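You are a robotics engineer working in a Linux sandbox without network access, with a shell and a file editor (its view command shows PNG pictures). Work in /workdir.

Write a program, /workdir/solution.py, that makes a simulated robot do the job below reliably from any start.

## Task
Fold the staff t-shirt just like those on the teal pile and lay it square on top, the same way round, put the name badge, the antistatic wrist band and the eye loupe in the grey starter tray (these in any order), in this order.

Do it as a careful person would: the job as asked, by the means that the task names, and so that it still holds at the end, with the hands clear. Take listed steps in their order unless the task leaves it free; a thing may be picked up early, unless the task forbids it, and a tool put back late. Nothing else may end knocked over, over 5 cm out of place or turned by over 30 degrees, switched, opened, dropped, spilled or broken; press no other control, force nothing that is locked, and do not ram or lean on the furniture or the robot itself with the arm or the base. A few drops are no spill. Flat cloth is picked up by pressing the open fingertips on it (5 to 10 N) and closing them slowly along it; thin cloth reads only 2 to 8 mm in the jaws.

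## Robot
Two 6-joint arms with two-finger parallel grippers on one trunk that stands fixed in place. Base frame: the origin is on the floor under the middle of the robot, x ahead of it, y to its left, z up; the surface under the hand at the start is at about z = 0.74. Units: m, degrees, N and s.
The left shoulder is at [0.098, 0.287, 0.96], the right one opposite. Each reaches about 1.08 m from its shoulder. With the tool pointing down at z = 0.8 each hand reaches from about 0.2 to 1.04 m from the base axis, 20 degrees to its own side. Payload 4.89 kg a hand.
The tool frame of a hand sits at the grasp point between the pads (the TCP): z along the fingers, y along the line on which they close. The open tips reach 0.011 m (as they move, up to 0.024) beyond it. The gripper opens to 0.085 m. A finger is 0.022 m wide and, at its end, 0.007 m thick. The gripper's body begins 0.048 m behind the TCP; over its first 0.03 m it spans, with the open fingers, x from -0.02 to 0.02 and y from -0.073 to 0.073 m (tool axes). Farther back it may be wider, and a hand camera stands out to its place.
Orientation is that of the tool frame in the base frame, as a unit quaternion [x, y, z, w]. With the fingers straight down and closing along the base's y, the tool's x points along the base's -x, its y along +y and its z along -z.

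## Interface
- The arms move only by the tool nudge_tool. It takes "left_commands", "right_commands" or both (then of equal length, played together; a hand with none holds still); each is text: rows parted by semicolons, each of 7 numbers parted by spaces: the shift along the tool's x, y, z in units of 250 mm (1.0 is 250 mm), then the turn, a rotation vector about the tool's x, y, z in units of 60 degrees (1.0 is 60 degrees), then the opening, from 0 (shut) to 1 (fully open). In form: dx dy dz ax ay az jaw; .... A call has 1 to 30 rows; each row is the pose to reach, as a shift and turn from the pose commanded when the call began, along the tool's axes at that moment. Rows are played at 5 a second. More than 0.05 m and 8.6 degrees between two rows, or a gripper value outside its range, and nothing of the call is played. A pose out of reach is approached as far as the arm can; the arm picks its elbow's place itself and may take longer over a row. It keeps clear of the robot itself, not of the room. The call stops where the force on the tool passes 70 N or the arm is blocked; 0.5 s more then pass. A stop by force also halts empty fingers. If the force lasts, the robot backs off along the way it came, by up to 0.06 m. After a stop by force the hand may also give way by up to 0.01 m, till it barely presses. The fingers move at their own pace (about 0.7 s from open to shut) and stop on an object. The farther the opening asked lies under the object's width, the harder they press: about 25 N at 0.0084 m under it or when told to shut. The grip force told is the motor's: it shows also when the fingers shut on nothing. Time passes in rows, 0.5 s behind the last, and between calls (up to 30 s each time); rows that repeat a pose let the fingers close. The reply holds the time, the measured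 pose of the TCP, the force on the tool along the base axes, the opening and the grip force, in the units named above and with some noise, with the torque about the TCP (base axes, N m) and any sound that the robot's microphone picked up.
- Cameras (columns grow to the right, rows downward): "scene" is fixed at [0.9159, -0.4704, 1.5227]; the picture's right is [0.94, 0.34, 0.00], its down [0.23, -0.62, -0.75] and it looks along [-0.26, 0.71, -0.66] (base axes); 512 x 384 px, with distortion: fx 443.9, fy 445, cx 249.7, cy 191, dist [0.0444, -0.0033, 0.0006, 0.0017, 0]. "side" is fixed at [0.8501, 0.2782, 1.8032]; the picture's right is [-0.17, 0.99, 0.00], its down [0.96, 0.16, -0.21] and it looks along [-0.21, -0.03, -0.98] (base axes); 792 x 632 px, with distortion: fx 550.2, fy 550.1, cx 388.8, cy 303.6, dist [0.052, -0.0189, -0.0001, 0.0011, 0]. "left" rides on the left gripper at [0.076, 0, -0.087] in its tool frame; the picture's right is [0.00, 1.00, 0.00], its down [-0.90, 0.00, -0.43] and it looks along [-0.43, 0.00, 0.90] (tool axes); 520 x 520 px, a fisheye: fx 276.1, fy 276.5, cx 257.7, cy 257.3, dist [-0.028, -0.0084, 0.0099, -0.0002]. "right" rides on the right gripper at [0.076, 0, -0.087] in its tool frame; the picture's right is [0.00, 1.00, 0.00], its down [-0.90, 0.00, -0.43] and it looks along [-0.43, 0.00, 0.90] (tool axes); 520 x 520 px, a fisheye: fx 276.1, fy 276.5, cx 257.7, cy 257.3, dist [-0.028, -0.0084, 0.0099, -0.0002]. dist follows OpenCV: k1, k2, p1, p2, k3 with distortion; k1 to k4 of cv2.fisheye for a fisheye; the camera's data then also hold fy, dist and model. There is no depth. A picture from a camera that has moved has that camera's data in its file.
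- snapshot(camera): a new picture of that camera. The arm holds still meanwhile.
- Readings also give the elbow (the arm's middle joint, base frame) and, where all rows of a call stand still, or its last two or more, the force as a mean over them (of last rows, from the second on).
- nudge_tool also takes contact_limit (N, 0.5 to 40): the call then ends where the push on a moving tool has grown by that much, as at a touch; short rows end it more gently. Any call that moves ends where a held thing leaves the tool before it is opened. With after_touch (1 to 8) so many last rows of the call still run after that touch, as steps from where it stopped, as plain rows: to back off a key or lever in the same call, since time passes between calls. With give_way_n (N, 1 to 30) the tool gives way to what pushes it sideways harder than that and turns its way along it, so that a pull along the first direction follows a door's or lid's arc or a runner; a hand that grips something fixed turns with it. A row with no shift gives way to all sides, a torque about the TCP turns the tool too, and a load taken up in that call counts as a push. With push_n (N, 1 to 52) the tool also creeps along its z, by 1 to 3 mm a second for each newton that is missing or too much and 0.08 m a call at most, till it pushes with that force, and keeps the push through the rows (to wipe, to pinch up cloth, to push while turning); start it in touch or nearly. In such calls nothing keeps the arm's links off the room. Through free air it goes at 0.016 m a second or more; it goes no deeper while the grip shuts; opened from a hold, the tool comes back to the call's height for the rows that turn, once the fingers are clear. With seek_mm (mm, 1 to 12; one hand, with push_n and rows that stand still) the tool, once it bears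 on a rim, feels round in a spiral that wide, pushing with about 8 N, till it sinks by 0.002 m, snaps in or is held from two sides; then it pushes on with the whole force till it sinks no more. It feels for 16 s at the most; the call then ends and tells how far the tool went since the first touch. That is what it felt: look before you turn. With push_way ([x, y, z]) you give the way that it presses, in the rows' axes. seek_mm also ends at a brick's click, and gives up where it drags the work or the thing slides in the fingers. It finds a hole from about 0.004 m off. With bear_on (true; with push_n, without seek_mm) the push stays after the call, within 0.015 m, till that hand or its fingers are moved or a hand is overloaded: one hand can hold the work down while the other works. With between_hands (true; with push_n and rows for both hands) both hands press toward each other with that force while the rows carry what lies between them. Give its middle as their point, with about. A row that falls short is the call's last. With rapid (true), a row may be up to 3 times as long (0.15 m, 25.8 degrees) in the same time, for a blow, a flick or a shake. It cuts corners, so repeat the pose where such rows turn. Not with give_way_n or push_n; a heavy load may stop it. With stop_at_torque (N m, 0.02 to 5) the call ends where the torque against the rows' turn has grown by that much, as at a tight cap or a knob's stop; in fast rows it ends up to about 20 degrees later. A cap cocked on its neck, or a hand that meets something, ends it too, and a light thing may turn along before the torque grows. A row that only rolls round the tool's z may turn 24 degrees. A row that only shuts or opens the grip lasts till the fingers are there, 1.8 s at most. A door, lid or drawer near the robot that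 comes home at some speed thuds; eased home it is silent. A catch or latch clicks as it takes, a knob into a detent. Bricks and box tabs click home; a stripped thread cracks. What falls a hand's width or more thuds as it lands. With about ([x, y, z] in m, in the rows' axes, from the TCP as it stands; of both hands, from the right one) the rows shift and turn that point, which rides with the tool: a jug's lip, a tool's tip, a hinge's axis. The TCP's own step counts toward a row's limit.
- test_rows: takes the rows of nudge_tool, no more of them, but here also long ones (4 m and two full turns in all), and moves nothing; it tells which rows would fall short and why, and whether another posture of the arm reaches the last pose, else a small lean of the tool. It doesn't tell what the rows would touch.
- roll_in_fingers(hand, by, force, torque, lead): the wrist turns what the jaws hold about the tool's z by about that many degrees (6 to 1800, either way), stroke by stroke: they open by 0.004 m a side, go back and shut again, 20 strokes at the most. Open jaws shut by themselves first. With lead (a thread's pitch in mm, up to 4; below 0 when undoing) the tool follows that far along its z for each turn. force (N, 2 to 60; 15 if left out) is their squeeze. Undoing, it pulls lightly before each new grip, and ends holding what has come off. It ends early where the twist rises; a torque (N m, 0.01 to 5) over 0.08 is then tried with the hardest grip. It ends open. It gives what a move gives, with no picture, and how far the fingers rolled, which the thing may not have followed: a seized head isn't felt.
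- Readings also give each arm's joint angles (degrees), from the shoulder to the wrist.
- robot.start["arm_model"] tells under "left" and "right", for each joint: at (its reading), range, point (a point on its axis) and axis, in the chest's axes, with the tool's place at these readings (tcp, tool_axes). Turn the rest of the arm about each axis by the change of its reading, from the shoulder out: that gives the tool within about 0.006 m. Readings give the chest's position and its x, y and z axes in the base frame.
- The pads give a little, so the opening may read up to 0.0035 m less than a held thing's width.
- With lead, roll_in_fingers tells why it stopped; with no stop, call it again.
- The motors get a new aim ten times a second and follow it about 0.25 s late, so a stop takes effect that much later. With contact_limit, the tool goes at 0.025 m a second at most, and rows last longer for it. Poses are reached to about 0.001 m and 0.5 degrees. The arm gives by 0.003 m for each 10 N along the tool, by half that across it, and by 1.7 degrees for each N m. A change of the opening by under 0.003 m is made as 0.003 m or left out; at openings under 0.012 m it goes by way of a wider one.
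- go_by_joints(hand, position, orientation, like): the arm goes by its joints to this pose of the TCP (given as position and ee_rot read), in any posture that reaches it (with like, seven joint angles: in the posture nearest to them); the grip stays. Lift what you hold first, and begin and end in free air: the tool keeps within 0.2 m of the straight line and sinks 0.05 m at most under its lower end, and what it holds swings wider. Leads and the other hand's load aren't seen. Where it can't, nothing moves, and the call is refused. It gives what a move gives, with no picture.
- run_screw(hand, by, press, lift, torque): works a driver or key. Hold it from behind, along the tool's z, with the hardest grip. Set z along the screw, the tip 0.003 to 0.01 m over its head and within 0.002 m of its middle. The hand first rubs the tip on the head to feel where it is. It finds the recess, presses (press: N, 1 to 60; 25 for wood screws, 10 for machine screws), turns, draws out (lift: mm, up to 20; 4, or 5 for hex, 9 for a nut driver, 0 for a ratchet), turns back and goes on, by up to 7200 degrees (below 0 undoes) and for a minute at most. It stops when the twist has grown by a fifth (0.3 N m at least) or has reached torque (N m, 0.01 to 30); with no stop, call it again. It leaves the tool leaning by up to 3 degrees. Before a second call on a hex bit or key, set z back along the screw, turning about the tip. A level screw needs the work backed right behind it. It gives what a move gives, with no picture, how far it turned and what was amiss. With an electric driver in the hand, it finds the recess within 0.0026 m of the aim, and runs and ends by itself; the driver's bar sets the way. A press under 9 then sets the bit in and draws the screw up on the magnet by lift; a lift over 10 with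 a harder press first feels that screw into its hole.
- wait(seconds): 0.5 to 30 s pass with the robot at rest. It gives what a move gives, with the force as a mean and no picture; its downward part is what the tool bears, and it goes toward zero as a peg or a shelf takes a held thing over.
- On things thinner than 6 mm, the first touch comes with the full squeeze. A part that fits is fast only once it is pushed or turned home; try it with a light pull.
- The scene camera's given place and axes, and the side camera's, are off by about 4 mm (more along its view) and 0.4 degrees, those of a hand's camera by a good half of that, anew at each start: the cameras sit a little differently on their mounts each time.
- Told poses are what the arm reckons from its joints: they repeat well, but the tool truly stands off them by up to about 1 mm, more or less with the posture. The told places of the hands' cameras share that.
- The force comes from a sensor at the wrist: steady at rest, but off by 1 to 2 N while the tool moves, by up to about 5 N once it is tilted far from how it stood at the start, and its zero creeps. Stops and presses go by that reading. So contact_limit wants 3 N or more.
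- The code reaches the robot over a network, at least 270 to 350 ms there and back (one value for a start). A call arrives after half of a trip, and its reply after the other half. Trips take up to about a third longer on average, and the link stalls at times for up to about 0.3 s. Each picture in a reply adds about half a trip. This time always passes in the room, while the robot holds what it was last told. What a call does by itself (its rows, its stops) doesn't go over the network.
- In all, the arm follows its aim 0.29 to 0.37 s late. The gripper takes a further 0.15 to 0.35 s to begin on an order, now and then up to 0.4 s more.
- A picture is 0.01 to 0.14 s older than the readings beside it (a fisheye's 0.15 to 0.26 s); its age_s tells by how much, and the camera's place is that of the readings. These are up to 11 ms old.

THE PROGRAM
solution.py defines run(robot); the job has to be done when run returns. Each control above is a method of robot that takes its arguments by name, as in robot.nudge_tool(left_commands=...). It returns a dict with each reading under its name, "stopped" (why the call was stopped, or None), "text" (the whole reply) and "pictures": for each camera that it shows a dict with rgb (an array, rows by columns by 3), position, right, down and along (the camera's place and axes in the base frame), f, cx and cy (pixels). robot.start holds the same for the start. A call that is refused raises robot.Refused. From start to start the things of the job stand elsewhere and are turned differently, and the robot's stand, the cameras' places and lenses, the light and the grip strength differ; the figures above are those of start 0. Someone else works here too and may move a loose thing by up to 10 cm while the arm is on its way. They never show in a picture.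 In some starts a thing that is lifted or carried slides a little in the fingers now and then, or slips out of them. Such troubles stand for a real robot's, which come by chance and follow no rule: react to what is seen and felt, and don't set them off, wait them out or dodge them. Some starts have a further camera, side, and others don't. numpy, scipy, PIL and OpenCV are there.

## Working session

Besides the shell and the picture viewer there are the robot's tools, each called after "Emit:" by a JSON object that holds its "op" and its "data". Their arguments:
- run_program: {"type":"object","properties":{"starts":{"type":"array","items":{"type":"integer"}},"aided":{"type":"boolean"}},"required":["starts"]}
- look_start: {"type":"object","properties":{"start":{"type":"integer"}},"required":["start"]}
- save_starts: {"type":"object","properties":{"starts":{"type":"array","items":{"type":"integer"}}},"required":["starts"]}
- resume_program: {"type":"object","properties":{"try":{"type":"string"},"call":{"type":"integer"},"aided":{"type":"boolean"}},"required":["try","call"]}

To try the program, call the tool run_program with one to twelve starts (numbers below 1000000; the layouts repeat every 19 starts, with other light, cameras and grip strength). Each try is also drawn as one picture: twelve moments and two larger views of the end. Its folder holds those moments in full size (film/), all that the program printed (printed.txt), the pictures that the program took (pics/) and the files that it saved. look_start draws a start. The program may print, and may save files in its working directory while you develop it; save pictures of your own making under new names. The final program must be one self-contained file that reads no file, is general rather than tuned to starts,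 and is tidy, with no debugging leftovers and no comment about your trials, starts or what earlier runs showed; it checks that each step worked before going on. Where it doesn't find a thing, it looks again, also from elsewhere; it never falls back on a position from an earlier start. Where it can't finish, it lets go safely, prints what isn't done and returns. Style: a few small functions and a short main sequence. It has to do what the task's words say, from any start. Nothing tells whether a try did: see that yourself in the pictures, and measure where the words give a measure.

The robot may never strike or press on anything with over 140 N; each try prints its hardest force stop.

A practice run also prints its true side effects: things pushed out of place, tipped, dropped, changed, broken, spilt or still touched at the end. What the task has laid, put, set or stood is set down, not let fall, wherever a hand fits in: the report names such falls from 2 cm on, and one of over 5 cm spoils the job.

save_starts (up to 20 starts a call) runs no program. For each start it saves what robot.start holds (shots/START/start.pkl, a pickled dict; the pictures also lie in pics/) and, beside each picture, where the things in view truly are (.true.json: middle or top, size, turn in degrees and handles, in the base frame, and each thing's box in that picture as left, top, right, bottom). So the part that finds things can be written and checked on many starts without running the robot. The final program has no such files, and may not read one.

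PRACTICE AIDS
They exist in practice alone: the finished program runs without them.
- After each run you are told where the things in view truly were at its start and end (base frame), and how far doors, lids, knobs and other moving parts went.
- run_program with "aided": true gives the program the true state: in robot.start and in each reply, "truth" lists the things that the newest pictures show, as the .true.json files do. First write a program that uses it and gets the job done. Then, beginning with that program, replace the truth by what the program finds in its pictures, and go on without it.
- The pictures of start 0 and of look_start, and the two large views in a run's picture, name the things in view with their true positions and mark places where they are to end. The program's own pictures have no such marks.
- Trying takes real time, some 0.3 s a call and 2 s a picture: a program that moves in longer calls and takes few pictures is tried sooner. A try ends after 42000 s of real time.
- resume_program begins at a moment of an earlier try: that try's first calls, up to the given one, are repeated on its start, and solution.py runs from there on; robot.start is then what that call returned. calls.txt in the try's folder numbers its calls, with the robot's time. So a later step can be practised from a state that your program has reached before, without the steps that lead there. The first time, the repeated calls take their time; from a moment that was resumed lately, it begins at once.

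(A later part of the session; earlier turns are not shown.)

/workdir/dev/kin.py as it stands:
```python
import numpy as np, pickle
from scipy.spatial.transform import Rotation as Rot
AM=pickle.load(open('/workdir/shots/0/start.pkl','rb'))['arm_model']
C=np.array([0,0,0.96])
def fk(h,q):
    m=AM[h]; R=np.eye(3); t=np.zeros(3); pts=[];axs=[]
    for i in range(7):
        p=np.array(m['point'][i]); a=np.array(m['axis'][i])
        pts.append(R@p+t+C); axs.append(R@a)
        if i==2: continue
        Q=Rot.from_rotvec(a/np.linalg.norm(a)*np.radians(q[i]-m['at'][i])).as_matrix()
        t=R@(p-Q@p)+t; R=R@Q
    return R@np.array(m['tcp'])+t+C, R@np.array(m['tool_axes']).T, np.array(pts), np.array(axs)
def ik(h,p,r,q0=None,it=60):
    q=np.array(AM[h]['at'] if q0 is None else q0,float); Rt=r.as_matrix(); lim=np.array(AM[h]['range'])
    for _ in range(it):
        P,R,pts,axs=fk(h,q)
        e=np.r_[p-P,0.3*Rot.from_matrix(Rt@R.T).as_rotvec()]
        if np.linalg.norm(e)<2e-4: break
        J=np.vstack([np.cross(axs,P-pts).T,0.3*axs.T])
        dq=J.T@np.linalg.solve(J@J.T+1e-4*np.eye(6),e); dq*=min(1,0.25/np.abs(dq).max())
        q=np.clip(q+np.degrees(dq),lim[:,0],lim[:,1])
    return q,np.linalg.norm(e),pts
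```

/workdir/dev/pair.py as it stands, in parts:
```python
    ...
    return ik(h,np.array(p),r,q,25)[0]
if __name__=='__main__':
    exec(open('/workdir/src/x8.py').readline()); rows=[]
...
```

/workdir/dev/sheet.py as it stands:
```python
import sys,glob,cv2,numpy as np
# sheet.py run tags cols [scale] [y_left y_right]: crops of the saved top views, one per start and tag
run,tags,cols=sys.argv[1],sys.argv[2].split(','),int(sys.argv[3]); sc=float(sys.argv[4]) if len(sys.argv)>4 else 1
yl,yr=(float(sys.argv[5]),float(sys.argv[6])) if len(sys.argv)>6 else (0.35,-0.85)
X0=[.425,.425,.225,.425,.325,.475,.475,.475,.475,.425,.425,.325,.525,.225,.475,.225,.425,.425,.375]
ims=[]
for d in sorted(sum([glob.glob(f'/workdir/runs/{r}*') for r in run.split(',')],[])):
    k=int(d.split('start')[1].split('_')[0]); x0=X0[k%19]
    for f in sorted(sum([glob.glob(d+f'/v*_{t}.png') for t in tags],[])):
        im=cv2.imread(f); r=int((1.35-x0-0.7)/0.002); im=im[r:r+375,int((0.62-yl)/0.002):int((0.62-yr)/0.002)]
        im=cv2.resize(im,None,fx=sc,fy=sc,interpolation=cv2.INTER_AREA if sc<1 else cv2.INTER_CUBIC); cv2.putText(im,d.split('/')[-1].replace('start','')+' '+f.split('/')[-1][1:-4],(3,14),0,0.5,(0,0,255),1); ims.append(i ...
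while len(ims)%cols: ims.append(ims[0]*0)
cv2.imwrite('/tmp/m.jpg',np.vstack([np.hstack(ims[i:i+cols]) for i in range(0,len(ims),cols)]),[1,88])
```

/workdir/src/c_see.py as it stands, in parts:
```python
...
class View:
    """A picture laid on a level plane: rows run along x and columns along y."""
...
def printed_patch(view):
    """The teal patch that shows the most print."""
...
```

```bash
cd /workdir; cp src/d_shirt.py dev/d_shirt_024.py; python3 dev/sheet.py 024 laid 4 1 -0.1 -0.75
```

```text
(no output)
```

View /tmp/m.jpg

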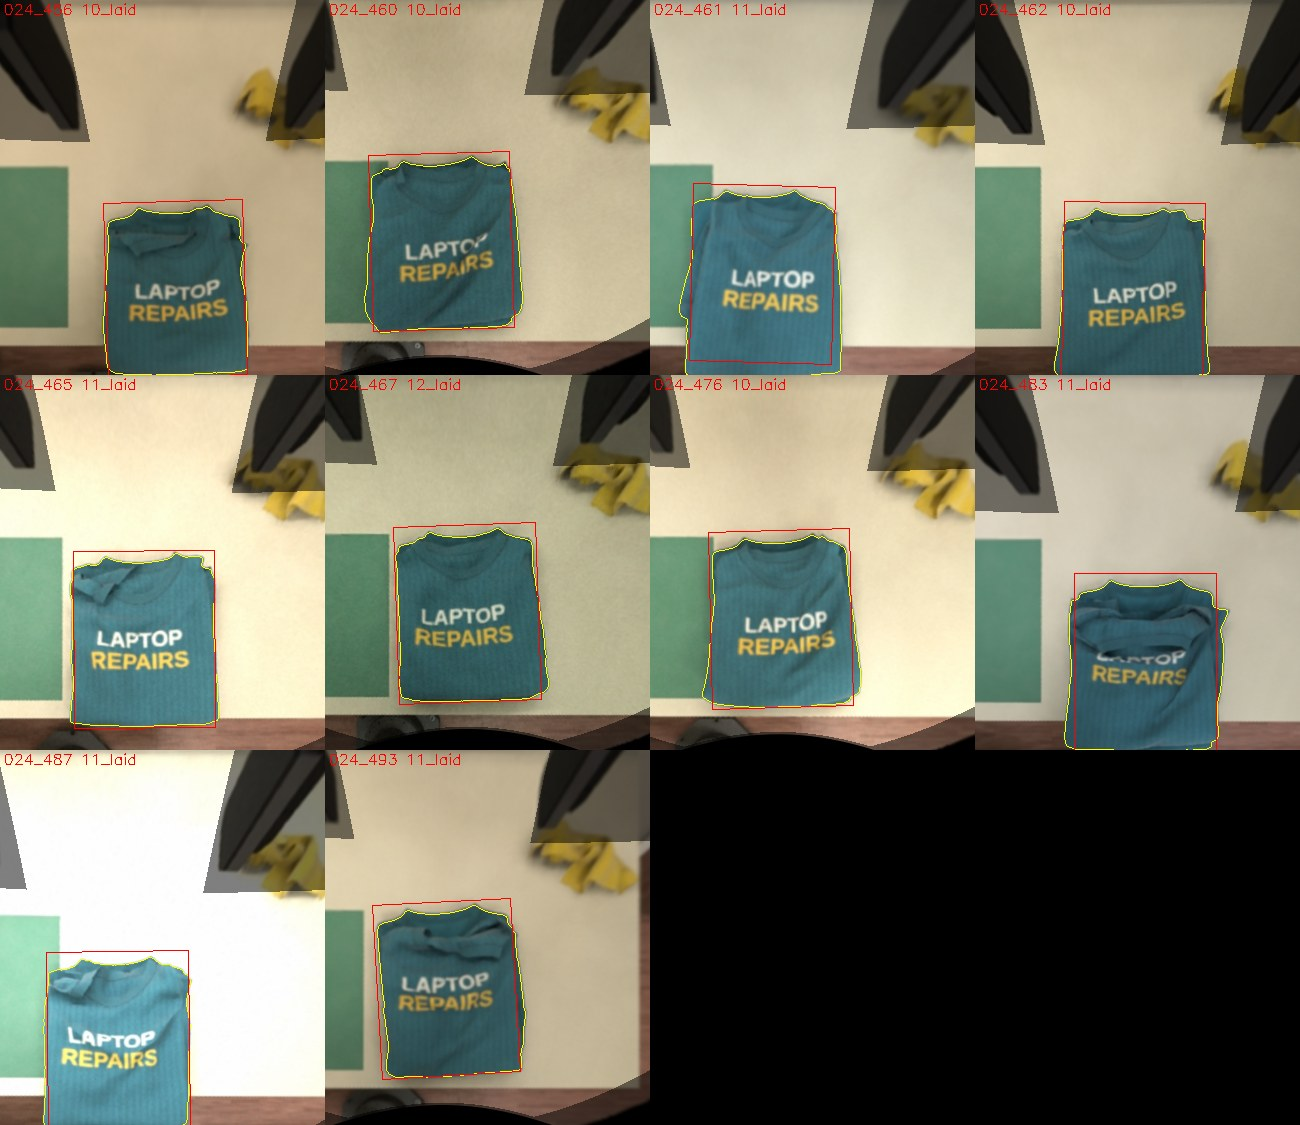

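```bash
cd /workdir; cat dev/sheet.py; cat dev/pics.py; ls runs/024_start483 runs/024_start483/pics runs/024_start483/film
```

```text
import sys,glob,cv2,numpy as np
# sheet.py run tags cols [scale] [y_left y_right]: crops of the saved top views, one per start and tag
run,tags,cols=sys.argv[1],sys.argv[2].split(','),int(sys.argv[3]); sc=float(sys.argv[4]) if len(sys.argv)>4 else 1
yl,yr=(float(sys.argv[5]),float(sys.argv[6])) if len(sys.argv)>6 else (0.35,-0.85)
X0=[.425,.425,.225,.425,.325,.475,.475,.475,.475,.425,.425,.325,.525,.225,.475,.225,.425,.425,.375]
ims=[]
for d in sorted(sum([glob.glob(f'/workdir/runs/{r}*') for r in run.split(',')],[])):
    k=int(d.split('start')[1].split('_')[0]); x0=X0[k%19]
    for f in sorted(sum([glob.glob(d+f'/v*_{t}.png') for t in tags],[])):
        im=cv2.imread(f); r=int((1.35-x0-0.7)/0.002); im=im[r:r+375,int((0.62-yl)/0.002):int((0.62-yr)/0.002)]
        im=cv2.resize(im,None,fx=sc,fy=sc,interpolation=cv2.INTER_AREA if sc<1 else cv2.INTER_CUBIC); cv2.putText(im,d.split('/')[-1].replace('start','')+' '+f.split('/')[-1][1:-4],(3,14),0,0.5,(0,0,255),1); ims.append(im)
while len(ims)%cols: ims.append(ims[0]*0)
cv2.imwrite('/tmp/m.jpg',np.vstack([np.hstack(ims[i:i+cols]) for i in range(0,len(ims),cols)]),[1,88])
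import cv2,glob,numpy as np,sys
# pics.py pattern first cols [crop l t r b] [scale]
fs=sorted(glob.glob('/workdir/runs/'+sys.argv[1]))[int(sys.argv[2]):]; cols=int(sys.argv[3])
l,t,r,b=map(int,sys.argv[4:8]) if len(sys.argv)>7 else (0,0,520,520); sc=float(sys.argv[8]) if len(sys.argv)>8 else 1
ims=[]
for f in fs:
    im=cv2.imread(f); c=np.zeros((640,800,3),np.uint8); c[:im.shape[0],:im.shape[1]]=im
    c=cv2.resize(c[t:b,l:r],None,fx=sc,fy=sc,interpolation=cv2.INTER_CUBIC if sc>1 else cv2.INTER_AREA); cv2.putText(c,f.split('/')[-3].replace('start','')+' '+f.split('/')[-1][:-4],(5,16),0,0.5,(0,0,255),1); ims.append(c)
while len(ims)%cols: ims.append(ims[0]*0)
cv2.imwrite('/tmp/m.jpg',np.vstack([np.hstack(ims[i:i+cols]) for i in range(0,len(ims),cols)]),[1,88]); print(len(fs))
runs/024_start483:
calls.txt
film
film.png
pics
printed.txt
solution.py
trace.txt
v01_heap.png
v02_trail.png
v03_diagonal.png
v04_corner.png
v05_flat.png
v06_strip.png
v07_double.png
v08_aside.png
v09_hanging.png
v10_hanging.png
v11_laid.png

runs/024_start483/film:
00_0s.png
01_21s.png
02_42s.png
03_67s.png
04_90s.png
05_113s.png
06_137s.png
07_164s.png
08_201s.png
09_254s.png
10_303s.png
11_350s.png

runs/024_start483/pics:
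000_left.json
000_left.png
000_right.json
000_right.png
000_scene.json
000_scene.png
000_side.json
000_side.png
002_right.json
002_right.png
005_left.json
005_left.png
008_right.json
008_right.png
013_right.json
013_right.png
019_right.json
019_right.png
021_right.json
021_right.png
029_left.json
029_left.png
041_right.json
041_right.png
053_left.json
053_left.png
062_right.json
062_right.png
071_right.json
071_right.png
080_right.json
080_right.png
087_right.json
087_right.png
093_right.json
093_right.png
098_right.json
098_right.png
103_left.json
103_left.png
105_left.json
105_left.png
112_right.json
112_right.png
116_right.json
116_right.png
121_right.json
121_right.png
126_right.json
126_right.png
130_right.json
130_right.png
```

```bash
cd /workdir; cat > dev/zoom.py <<'E'
"""zoom.py run starts which(-1..) : high-res top view of the pile from the raw picture nearest after the lay"""
import sys,glob,json,cv2,numpy as np; sys.path.insert(0,'/workdir'); import solution as S
def load(f):
    j=json.load(open(f[:-4]+'.json')); j={k:(np.array(v) if isinstance(v,list) else v) for k,v in j.items()}; j['rgb']=cv2.imread(f)[...,::-1].copy(); j.setdefault('f',j.get('fx')); return j
if __name__=='__main__':
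    ims=[]
    for k in sys.argv[2].split(','):
        d=glob.glob(f'/workdir/runs/{sys.argv[1]}_start{k}')[0]
        fs=sorted(glob.glob(d+'/pics/*.png')); i=max(n for n,f in enumerate(fs) if 'left' in f)
        p=load(fs[i+int(sys.argv[3])]); v=S.View(p,0.05); m=S.printed_patch(v); c=v.xy[m].mean(0)
        v=S.View(p,0.05,c-0.21,c+0.21,0.001); im=np.clip(v.tone*230*np.array([1.6,1.4,1.3]),0,255).astype(np.uint8)[::-1,::-1,::-1].copy(); im=im[:420,:420]
        cv2.putText(im,k,(3,14),0,0.5,(0,0,255),1); ims.append(im)
    cols=int(sys.argv[4])
    while len(ims)%cols: ims.append(ims[0]*0)
    cv2.imwrite('/tmp/m.jpg',np.vstack([np.hstack(ims[i:i+cols]) for i in range(0,len(ims),cols)]),[1,90])
E
cat runs/024_start483/pics/112_right.json | head -c 600; python3 dev/zoom.py 024 456,465,483,487,493,461,460,476,467 1 3
```

```text
{"position": [0.5282, -0.4409, 1.2173], "right": [0.0001, 1.0, -0.0081], "down": [0.8211, 0.0045, 0.5708], "along": [0.5708, -0.0067, -0.8211], "f": 276.1, "cx": 257.7, "cy": 257.3, "fy": 276.5, "dist": [-0.028, -0.0084, 0.0099, -0.0002], "model": "fisheye", "age_s": 0.222}
```

View /tmp/m.jpg

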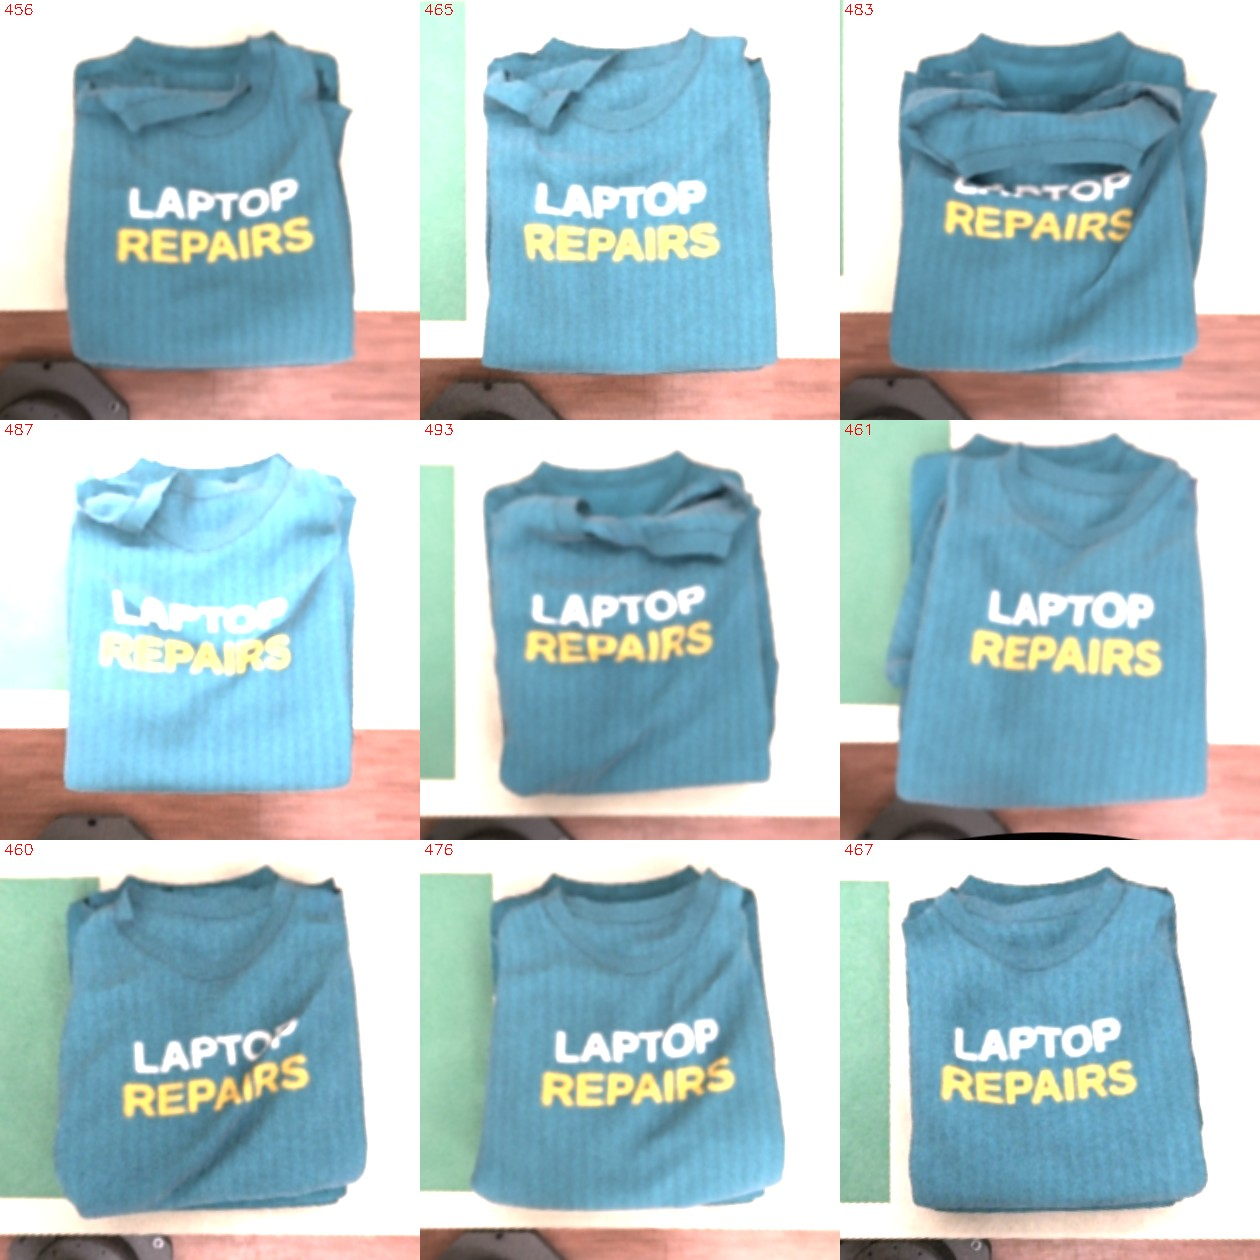

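```bash
cd /workdir; python3 dev/sheet.py 024 aside 4 1.1 0.3 -0.25
```

```text
(no output)
```

View /tmp/m.jpg

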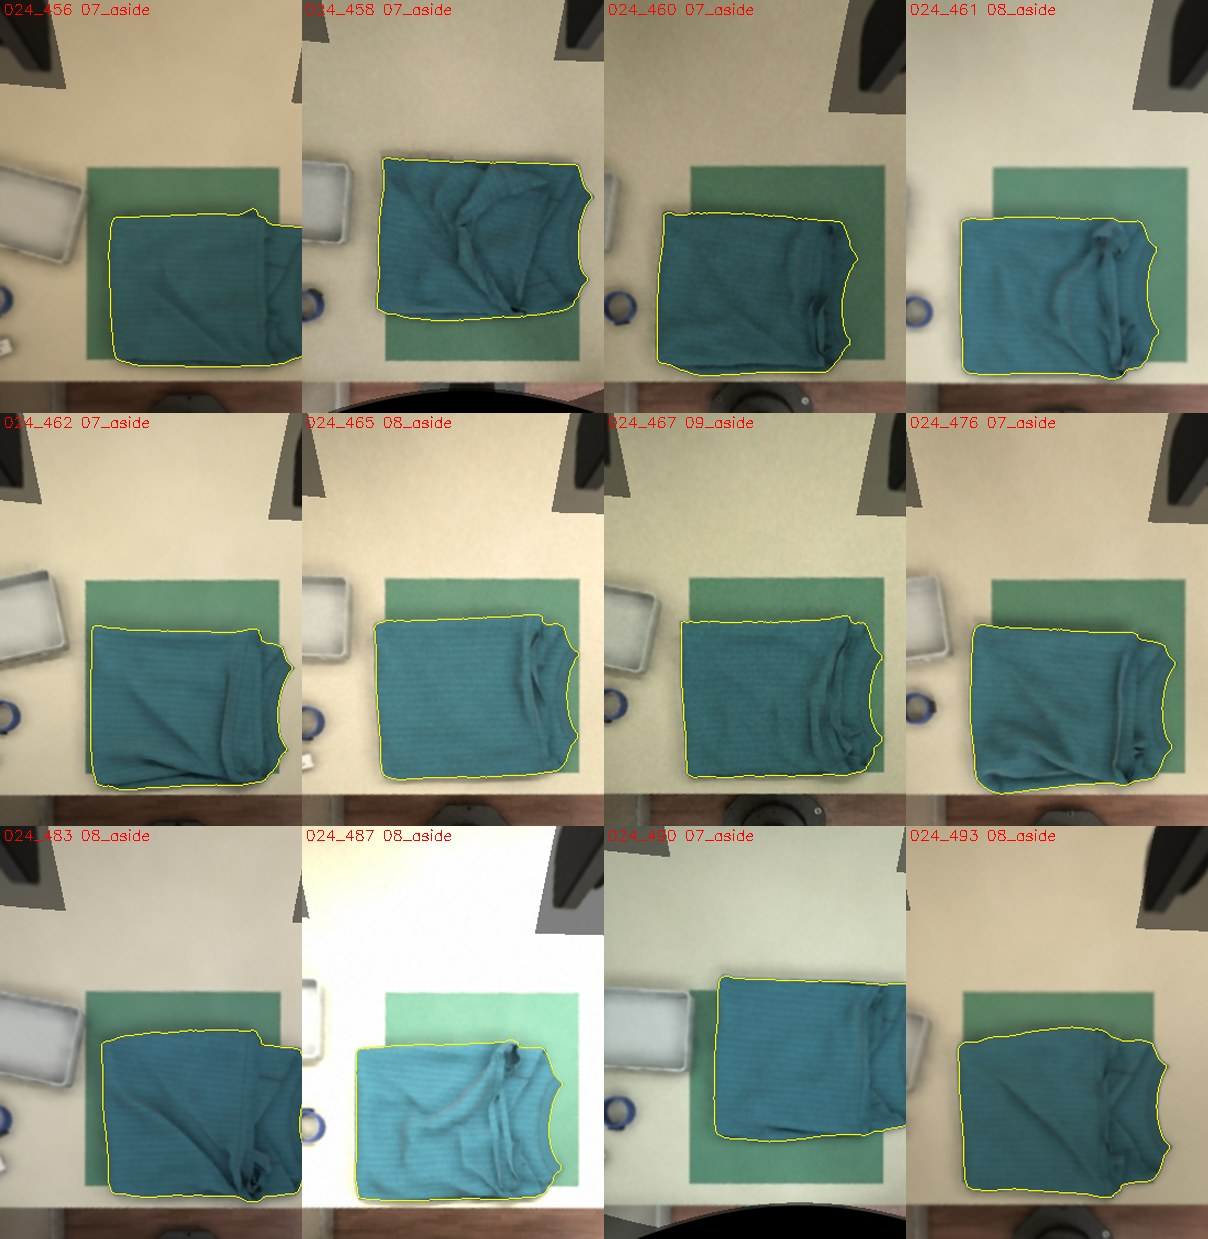

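```bash
cd /workdir; python3 - <<'E'
import glob,cv2,numpy as np
ims=[]
for k in (462,465,467,456,460,476,483,487,461):
    fs=sorted(glob.glob(f'runs/024_start{k}/pics/*left.png')); im=cv2.imread(fs[-2])[0:400,60:460].astype(float)
    im=(255*(im/255)**0.7).astype(np.uint8); cv2.putText(im,str(k),(3,14),0,0.5,(0,0,255),1); ims.append(im)
cv2.imwrite('/tmp/m.jpg',np.vstack([np.hstack(ims[i:i+3]) for i in range(0,9,3)]),[1,88])
E
grep -v '^        own' runs/024_start460/trace.txt | tail -32 | cut -c1-230 | head -14
```

```text
   t=192.1/3014 l[0.361, 0.216, 0.88] f[0.2, -0.2, -0.1] w42.8 r[0.618, 0.199, 0.882] f[0.3, 0.2, -0.2] w42.0  
   t=195.9/3017 l[0.45, 0.299, 1.105] f[-0.2, 0.3, -0.3] w42.8 r[0.523, 0.038, 1.184] f[0.0, 0.4, -1.0] w85.3  
   t=203.6/3025 l[0.45, 0.299, 1.104] f[0.2, 0.0, -0.1] w42.8 r[0.555, -0.784, 0.758] f[0.5, -1.1, 0.2] w85.3  
   t=208.7/3034 l[0.45, 0.299, 1.104] f[0.3, 0.3, 0.1] w42.8 r[0.549, -0.49, 0.758] f[0.6, -1.0, 0.0] w85.3  
   t=210.7/3037 l[0.45, 0.299, 1.104] f[0.1, 0.0, -0.1] w42.8 r[0.55, -0.514, 0.903] f[0.4, 0.5, -0.5] w85.3  
   t=214.6/3040 l[0.451, 0.299, 1.104] f[-0.7, 0.0, 0.3] w42.8 r[0.568, -0.334, 1.124] f[0.3, 0.0, -0.4] w85.3  
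# pile 0.003
   t=219.4/3060 l[0.372, -0.109, 0.779] f[-0.4, 0.1, 0.5] w60.0 r[0.603, -0.11, 0.78] f[1.0, 0.6, 0.0] w60.0  
   t=229.1/3526 l[0.373, -0.11, 0.77] f[-0.3, 0.8, 7.0] w3.6 r[0.603, -0.11, 0.77] f[0.2, 1.3, 6.9] w6.8 {'push_n': 7, 'push_way': [-0.0025, -0.1366, 0.9906]} 
   t=234.3/3694 l[0.37, 0.07, 1.146] f[0.7, 0.2, -1.0] w3.2 r[0.605, 0.062, 1.146] f[0.2, 0.3, -1.0] w6.4  
   t=237.2/3743 l[0.371, 0.069, 1.152] f[0.8, 0.2, -0.5] w3.2 r[0.607, 0.063, 1.148] f[-0.5, 0.1, -0.6] w6.4  
   t=244.3/3881 l[0.347, -0.218, 1.152] f[0.6, -0.2, -0.3] w3.2 r[0.358, -0.455, 1.146] f[0.4, 0.6, -0.7] w4.8  
   t=249.8/4070 l[0.647, -0.21, 0.829] f[-0.8, -0.8, 1.1] w3.2 r[0.655, -0.448, 0.83] f[-1.0, 1.1, 0.7] w4.8  
   t=253.8/4249 l[0.704, -0.197, 0.926] f[0.8, 0.3, 0.4] w50.8 r[0.721, -0.446, 0.929] f[0.6, 0.5, 0.2] w50.8  
```

View /tmp/m.jpg

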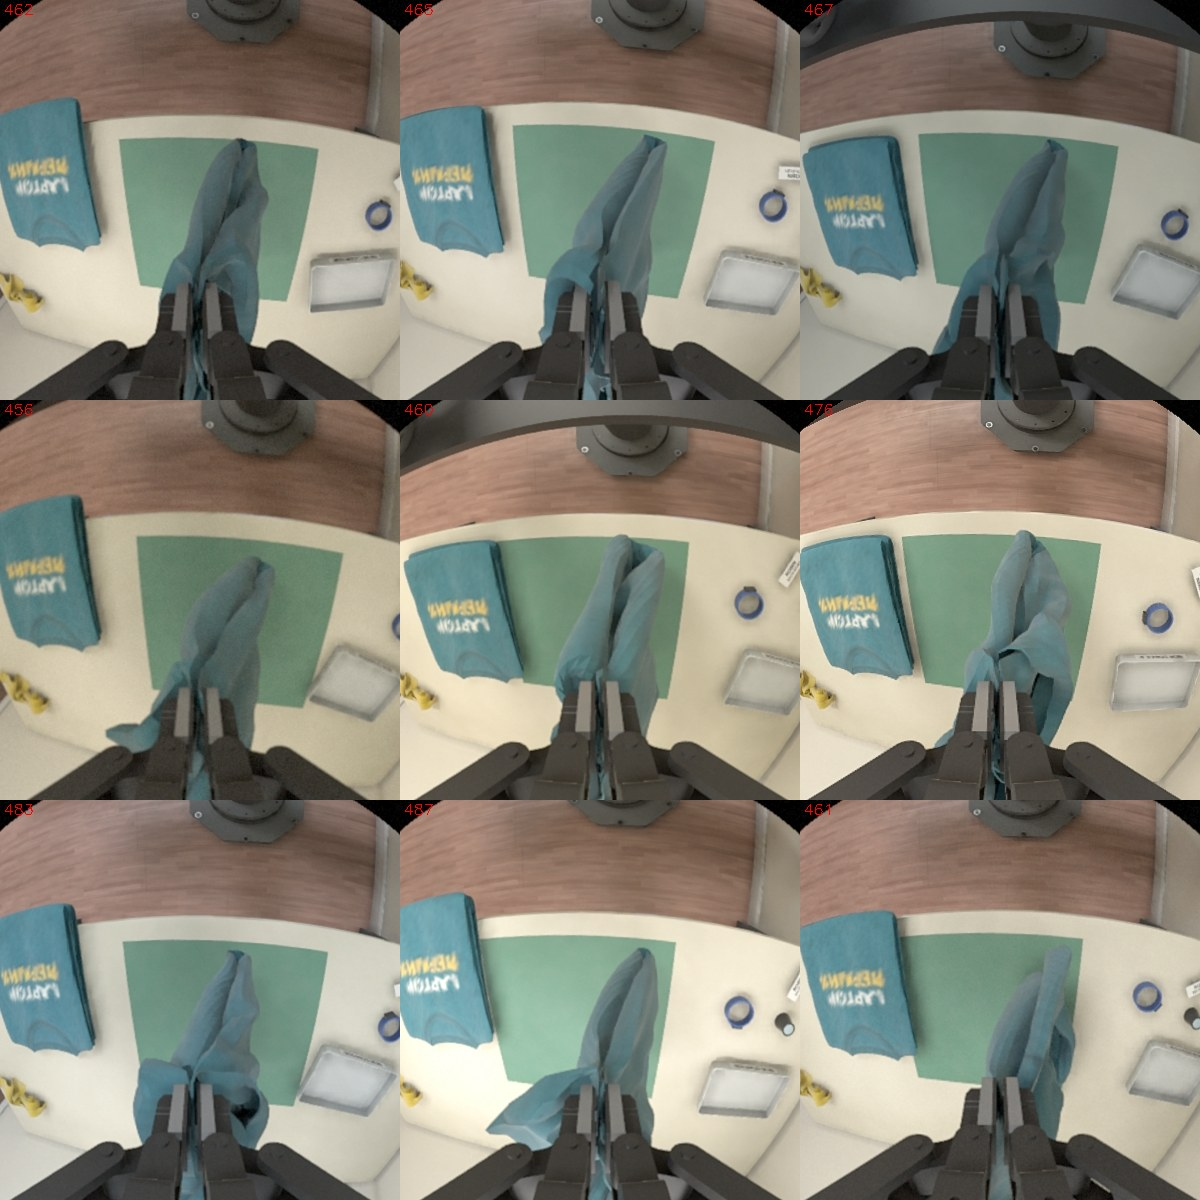

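```bash
cd /workdir; for r in 012 013 014 015 016 017 018 019 020 021 022; do d=$(ls -d runs/${r}_* | head -1); echo "== $r $(ls -d runs/${r}_* | wc -l)"; grep -A1 -E '^def ' $d/solution.py | grep -E -A1 'def (lay_on|drape|fold_hem|lay_strip|turn_over|flip|fold_onto|carry|take_sh|double|roll|pile_)' | grep -v '^--' | cut -c1-170; done; ls dev
```

```text
== 012 6
== 013 12
== 014 6
def double(arms, bench):
    """Fold the flat shirt's hem up to its shoulders; returns the shirt's Frame."""
def fold_onto_pile(arms, bench):
    pile = bench.pile
== 015 2
def double(arms, bench):
    """Fold the flat shirt's hem up to its shoulders; returns the shirt's Frame."""
def fold_onto_pile(arms, bench):
    pile = bench.pile
== 016 6
== 017 1
== 018 6
def double(arms, bench):
    """Fold the flat shirt's hem up to its shoulders; returns the shirt's Frame."""
def fold_onto_pile(arms, bench):
    pile = bench.pile
== 019 1
== 020 12
def fold_hem(arms, bench, strip):
    """Fold the strip's hem up to its shoulders; returns a Frame at about the middle of what that makes."""
def pile_place(bench, folded):
    """Where the pile is beside the folded shirt, with its far corners in the left hand's reach."""
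def lay_on_pile(arms, pile, folded):
    """Hang the folded shirt by the corners of its collar end, turn it, and lay it face up along the pile."""
def fold_onto_pile(arms, bench):
    slide_pile(arms, bench.pile, bench.aside)
== 021 1
== 022 12
def fold_hem(arms, bench, strip):
    """Fold the strip's hem up to its shoulders; returns a Frame at about the middle of what that makes."""
def pile_place(bench, folded):
    """Where the pile is beside the folded shirt, with its far corners in the left hand's reach."""
def lay_on_pile(arms, pile, folded):
    """Hang the folded shirt by the corners of its collar end, turn it, and lay it face up along the pile."""
def fold_onto_pile(arms, bench):
    slide_pile(arms, bench.pile, bench.aside)
base0.py
base1.py
build.py
cam.py
d_shirt_022.py
d_shirt_024.py
d_shirt_J.py
ed.py
kin.py
m1.py
m2.py
mock.py
montage.py
pair.py
paths.py
pics.py
sheet.py
t1.py
t2.py
t3.py
t4.py
t5.py
t6.py
t7.py
t8.py
t9.py
zoom.py
```

```bash
cd /workdir; for r in 009 010 011 012 013 014 016 018; do d=$(ls -d runs/${r}_* | head -1); echo "== $r $(ls -d runs/${r}_* | wc -l) $(ls $d | grep '^v' | tr '\n' ' ')"; done; sed -n '/^def take_by_side/,$p' runs/013_start*/solution.py | head -0; d=$(ls -d runs/013_* | head -1); grep -A1 -E '^def ' $d/solution.py | grep -v '^--' | tail -32 | cut -c1-170
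```

```text
== 009 6 
== 010 1 
== 011 1 
== 012 6 
== 013 12 
== 014 6 v01_heap.png v02_trail.png v03_diagonal.png v04_flat.png v05_double.png v06_parked.png v07_parked.png 
== 016 6 
== 018 6 v01_heap.png v02_trail.png v03_diagonal.png v04_flat.png v05_double.png v06_parked.png v07_parked.png 
def front_edge(view):
    """The x at which the bench top begins."""
def lobe(view, cloth):
    """A spot just inside the cloth's most protruding part, and the heading across that part."""
def tip_of(view, cloth, end):
    """A spot just inside this end of the cloth, and the heading across it."""
def rough_pile(view, without=False):
    """The teal patch that shows the most print."""
def edge(frame, points, axis, sign, span):
    """Where cloth ends along one axis of a frame (the top end if sign is 1), at both ends of a span of the other."""
def likeness(view, name, in_tray):
    """How much each spot looks like this thing's mark."""
def stencil(name, angle, cell):
    """Weights that compare a thing's mark, turned by an angle, with what lies around it."""
def find(picture, name, centre, reach, tray=None, in_tray=False):
    """The Frame of a thing within reach of a place, outside a tray or in it; None if it is not there."""
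def survey_things(arms, front):
    """The tray, and each thing that is not in it with its Frame, or None if it is not seen from anywhere."""
def holding(thing, xy, floor, yaw, tilt, lean):
    """The pose of a hand that has a thing between its pads, with the fingertips just clear of the floor."""
def plan_carry(name, lying, tray, turn):
    """The least leaning pair of poses in which the left hand can take a thing and set it in the tray."""
def approach(arms, name, lying, tray, turn):
    """Hover over a thing until it is seen to lie where the hand is about to take it; returns the two poses."""
def set_down(arms, p, rot):
    """Carry the held thing over a pose and lower it until it touches; returns how far above the pose that was."""
def put_in_tray(arms, name, lying, tray, turn):
    width = THINGS[name].width
def fill_tray(arms, front):
    """Put the small things in the tray; returns the names of those that are not seen in it in the end."""
def run(robot):
    arms = Arms(robot)
```

```bash
cd /workdir; for r in 003 004 005 006 007 008 009; do for d in $(ls -d runs/${r}_* | head -1); do echo "== $r $(ls -d runs/${r}_* | wc -l) $(ls $d | grep '^v' | tr '\n' ' ')"; grep -A1 -E '^def ' $d/solution.py | grep -v '^--' | tail -14 | cut -c1-150 | grep '"""'; done; done; sed -n '/^def double/,/^def fold_onto/p' dev/d_shirt_J.py | grep -E '^def|"""'
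```

```text
== 003 1 
== 004 1 
    """tool rotation whose camera looks along `along`, with the picture's up toward `up`"""
== 005 3 
    """fingers down, closing line turned by yaw, then tipped outward along the arm"""
== 006 8 v01_heap.png 
    """Fit a stretch of the shirt's outline to the cloth's; returns its Frame and the mean miss."""
    """The x at which the bench top begins."""
    """A spot just inside the cloth's most protruding part, and the heading across that part."""
    """A spot just inside this end of the cloth, and the heading across it."""
    """Move the hands apart until the cloth between them is taut; returns their distance."""
== 007 6 v01_heap.png v02_trail.png v03_diagonal.png v04_flat.png 
    """A spot just inside the cloth's most protruding part, and the heading across that part."""
    """A spot just inside this end of the cloth, and the heading across it."""
    """The teal patch that shows the most print."""
    """Move the hands apart until the cloth between them is taut; returns their distance."""
== 008 12 v01_trail.png v02_diagonal.png v03_flat.png v04_strip.png v05_packet.png v06_done.png 
    """Move the hands apart until the cloth between them is taut; returns their distance."""
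    """Carry pinched cloth up over its crease and down to the goals, and leave it there."""
== 009 6 
    """Move the hands apart until the cloth between them is taut; returns their distance."""
    """Hang the doubled shirt from its side and lay it into this frame, its other side folded under."""
def double(arms, bench):
    """Fold the flat shirt's hem up to its shoulders; returns the shirt's Frame."""
def take_by_edge(arms, frame, points, sign):
    """Pinch all layers at both ends of one side of a doubled shirt; returns the two spots and its middle's v."""
def fold_under(arms, view, cloth, frame, sign, park, width, swing):
    """Hang the doubled shirt from its crease and lay it face up into a Frame, with its other side folded under.
    """
    """A folded shirt: a Frame at its middle, its widths near collar and fold, its length, and its flaws."""
def report(tag, view, cloth, frame, size):  # DBG
def fold_beside_pile(arms, bench, shirt, park):
    """Turn the doubled shirt over and fold it to the pile's width, anew until it is right; returns the Packet."""
def draw_onto_pile(arms, pile, packet):
    """Draw the folded shirt sideways onto the pile by its nearer side."""
def fold_onto_pile(arms, bench):
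```

```bash
cd /workdir; python3 dev/sheet.py 024 strip 3 0.95 0.3 -0.55; python3 - <<'E'
import cv2,numpy as np
im=cv2.imread('/tmp/m.jpg'); h=im.shape[0]//4
im=np.vstack([np.vstack([im[i*h:i*h+20],im[i*h+120:(i+1)*h]]) for i in range(4)]); im=(255*(im/255.)**0.7).astype(np.uint8); cv2.imwrite('/tmp/m.jpg',im,[1,88])
E
```

```text
(no output)
```

View /tmp/m.jpg

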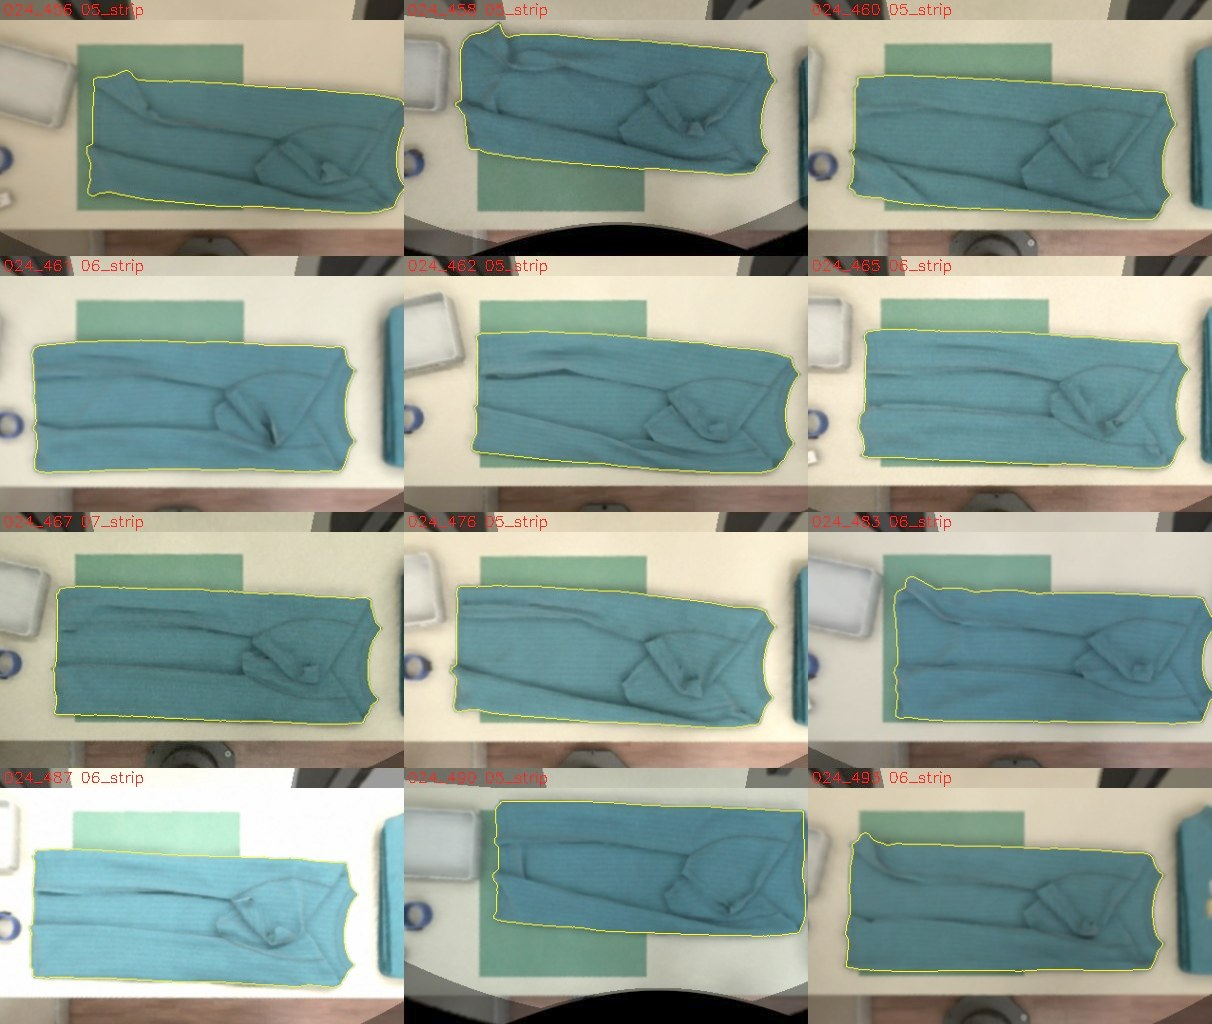

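```bash
cd /workdir; for k in 458 490; do grep -v '^        own' runs/024_start$k/trace.txt | tail -7 | cut -c1-200; done; tail -22 runs/024_start487/calls.txt | cut -c1-120; cat dev/pair.py | head -40; cat dev/t9.py | head -30
```

```text
   t=248.6/3896 l[0.374, -0.128, 0.768] f[-1.7, -1.0, 8.4] w1.1 r[0.607, -0.127, 0.77] f[0.6, 1.7, 6.9] w4.0 {'push_n': 7, 'push_way': [0.0023, -0.1377, 0.9905]} 
   t=250.6/3958 l[0.372, -0.119, 0.777] f[-0.7, -1.1, 0.4] w72.4 r[0.607, -0.127, 0.77] f[0.6, 1.3, 7.1] w4.0  
   t=259.6/4464 l[0.373, -0.12, 0.769] f[-0.5, -0.8, 6.4] w5.9 r[0.607, -0.127, 0.77] f[0.7, 1.4, 7.0] w4.0 {'push_n': 7, 'push_way': [0.0065, -0.1396, 0.9902]} 
   t=264.6/4707 l[0.368, 0.052, 1.119] f[-0.2, -0.8, -1.2] w3.3 r[0.604, 0.048, 1.12] f[-0.1, -0.1, -0.5] w4.0  
   t=267.4/4797 l[0.368, 0.05, 1.124] f[-0.2, -0.7, -1.0] w3.3 r[0.604, 0.048, 1.122] f[0.5, -0.3, -0.9] w4.0  
   t=275.1/5003 l[0.248, -0.286, 1.124] f[-0.2, -0.1, -0.1] w3.3 r[0.258, -0.522, 1.121] f[0.4, -0.1, -0.8] w3.5  
   t=276.3/5037 l[0.249, -0.286, 1.122] f[0.0, -0.5, 0.1] w3.3 r[0.258, -0.522, 1.105] f[0.5, 0.0, -0.2] w3.5  
   t=232.5/3140 l[0.39, -0.195, 0.782] f[0.7, -0.3, 1.0] w60.0 r[0.617, -0.191, 0.78] f[0.3, -0.2, -0.6] w60.5  
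   t=242.1/3638 l[0.39, -0.195, 0.768] f[0.3, -0.3, 7.1] w1.3 r[0.617, -0.19, 0.772] f[0.2, 1.7, 6.7] w8.0 {'push_n': 7, 'push_way': [-0.0023, -0.1367, 0.9906]} 
   t=244.1/3693 l[0.387, -0.185, 0.778] f[0.8, -0.7, 1.0] w72.7 r[0.617, -0.19, 0.772] f[0.3, 1.8, 7.0] w8.0  
   t=253.8/4044 l[0.388, -0.184, 0.77] f[0.2, 0.0, 7.6] w4.0 r[0.617, -0.19, 0.772] f[1.1, 1.1, 6.9] w7.5 {'push_n': 7, 'push_way': [-0.001, -0.1376, 0.9905]} 
   t=258.9/4305 l[0.383, -0.016, 1.125] f[0.8, 0.5, -2.1] w3.5 r[0.616, -0.016, 1.122] f[-0.1, -0.2, -1.6] w6.5  
   t=261.8/4426 l[0.382, -0.016, 1.128] f[1.1, -0.2, -2.2] w3.5 r[0.616, -0.018, 1.126] f[-1.0, -0.6, -1.0] w6.5  
   t=268.1/4698 l[0.252, -0.327, 1.129] f[0.7, 0.5, -2.2] w3.5 r[0.29, -0.543, 1.123] f[-0.6, -0.2, -1.6] w6.0  
72 270.9 s nudge_tool
73 271.3 s snapshot
74 273.6 s nudge_tool
75 274.0 s snapshot
76 280.9 s nudge_tool
77 286.2 s nudge_tool
78 290.8 s nudge_tool
79 296.1 s nudge_tool
80 296.5 s snapshot
81 302.4 s nudge_tool
82 304.4 s nudge_tool
83 307.2 s nudge_tool
84 307.6 s snapshot
85 313.2 s nudge_tool
86 315.1 s nudge_tool
87 318.8 s nudge_tool
88 319.1 s snapshot
89 326.2 s nudge_tool
90 329.1 s nudge_tool
91 331.0 s nudge_tool
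92 334.8 s nudge_tool
93 335.1 s snapshot
import sys,glob,re,numpy as np; sys.path.insert(0,'/workdir/dev')
from kin import fk,ik,Rot,AM
RAD=np.array([.06,.055,.055,.042,.042,.042,.045,.03])
def caps(h,q):
    P,R,pts,ax=fk(h,q); off=pts[1]-pts[0]; e2=pts[3]+off*0.95
    return np.array([(pts[0],pts[1]),(pts[1],e2),(e2,pts[3]),(pts[3],pts[4]),(pts[4],pts[5]),(pts[5],pts[6]),(pts[6],P-R[:,2]*0.06),(P+R@[0.076,0,-0.087],P+R@[0.04,0,-0.11])])
def gap(ql,qr):
    t=np.linspace(0,1,14)[None,:,None]
    a,b=[c[:,:1]+(c[:,1:]-c[:,:1])*t for c in(caps('left',ql),caps('right',qr))]
    d=np.linalg.norm(a[:,None,:,None]-b[None,:,None],axis=-1).min((2,3))-RAD[:,None]-RAD[None]
    return d.min(),np.unravel_index(d.argmin(),d.shape)
def solve(h,p,r,q=None):
    if q is None:
        q=np.array(AM[h]['at'],float); P0,R0,_,_=fk(h,q); r0=Rot.from_matrix(R0); d=(r0.inv()*r).as_rotvec()
        for t in (0.25,0.5,0.75): q,e,_=ik(h,P0+(np.array(p)-P0)*t,r0*Rot.from_rotvec(d*t),q,25)
    return ik(h,np.array(p),r,q,25)[0]
if __name__=='__main__':
    exec(open('/workdir/src/x8.py').readline()); rows=[]
    for k,who,out in REC:
        q={h:None for h in out}; G=[]
        for i in range(len(out['left'])):
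            for h in out: q[h]=solve(h,out[h][i][:3],Rot.from_quat(out[h][i][3:]),q[h])
            G.append((*gap(q['left'],q['right']),out['left'][i][:3],out['right'][i][:3]))
        g=min(G); rows.append((round(g[0],3),tuple(map(int,g[1])),k,who,g[2],g[3]))
    for r in sorted(rows)[:int(sys.argv[1])]: print(*r)
import sys; sys.path.insert(0,'/workdir'); import solution as S, numpy as np
from pair import *
def g(l,r,ll,rl):
    q={}
    for h,p,lean in (('left',l,ll),('right',r,rl)):
        rot=S.reaching(h,np.array(p),0,*lean)
        if rot is None: return 'none'
        q[h]=solve(h,np.array(p)-rot.apply([0,0,S.TIP]),rot)
    d,i=gap(q['left'],q['right']); return '%.3f%s'%(d,''.join(map(str,i)).join('()'))
opts=[((0,0),(0,0)),((15,0),(0,0)),((21,-70),(0,0)),((21,-35),(0,0)),((21,-70),(21,90)),((21,-70),(45,90)),((30,-60),(0,0)),((21,90),(0,0)),((21,45),(0,0))]
print(opts)
for x in (0.4,0.5,0.6):
  for y,z in ((0.2,0.96),(0.05,1.0),(-0.09,1.0),(-0.2,0.9),(-0.3,0.77),(-0.4,0.77),(-0.5,0.77)):
    print(x,y,z,*[g((x,y,z),(x+0.2,y,z),*o).ljust(10) for o in opts])
```

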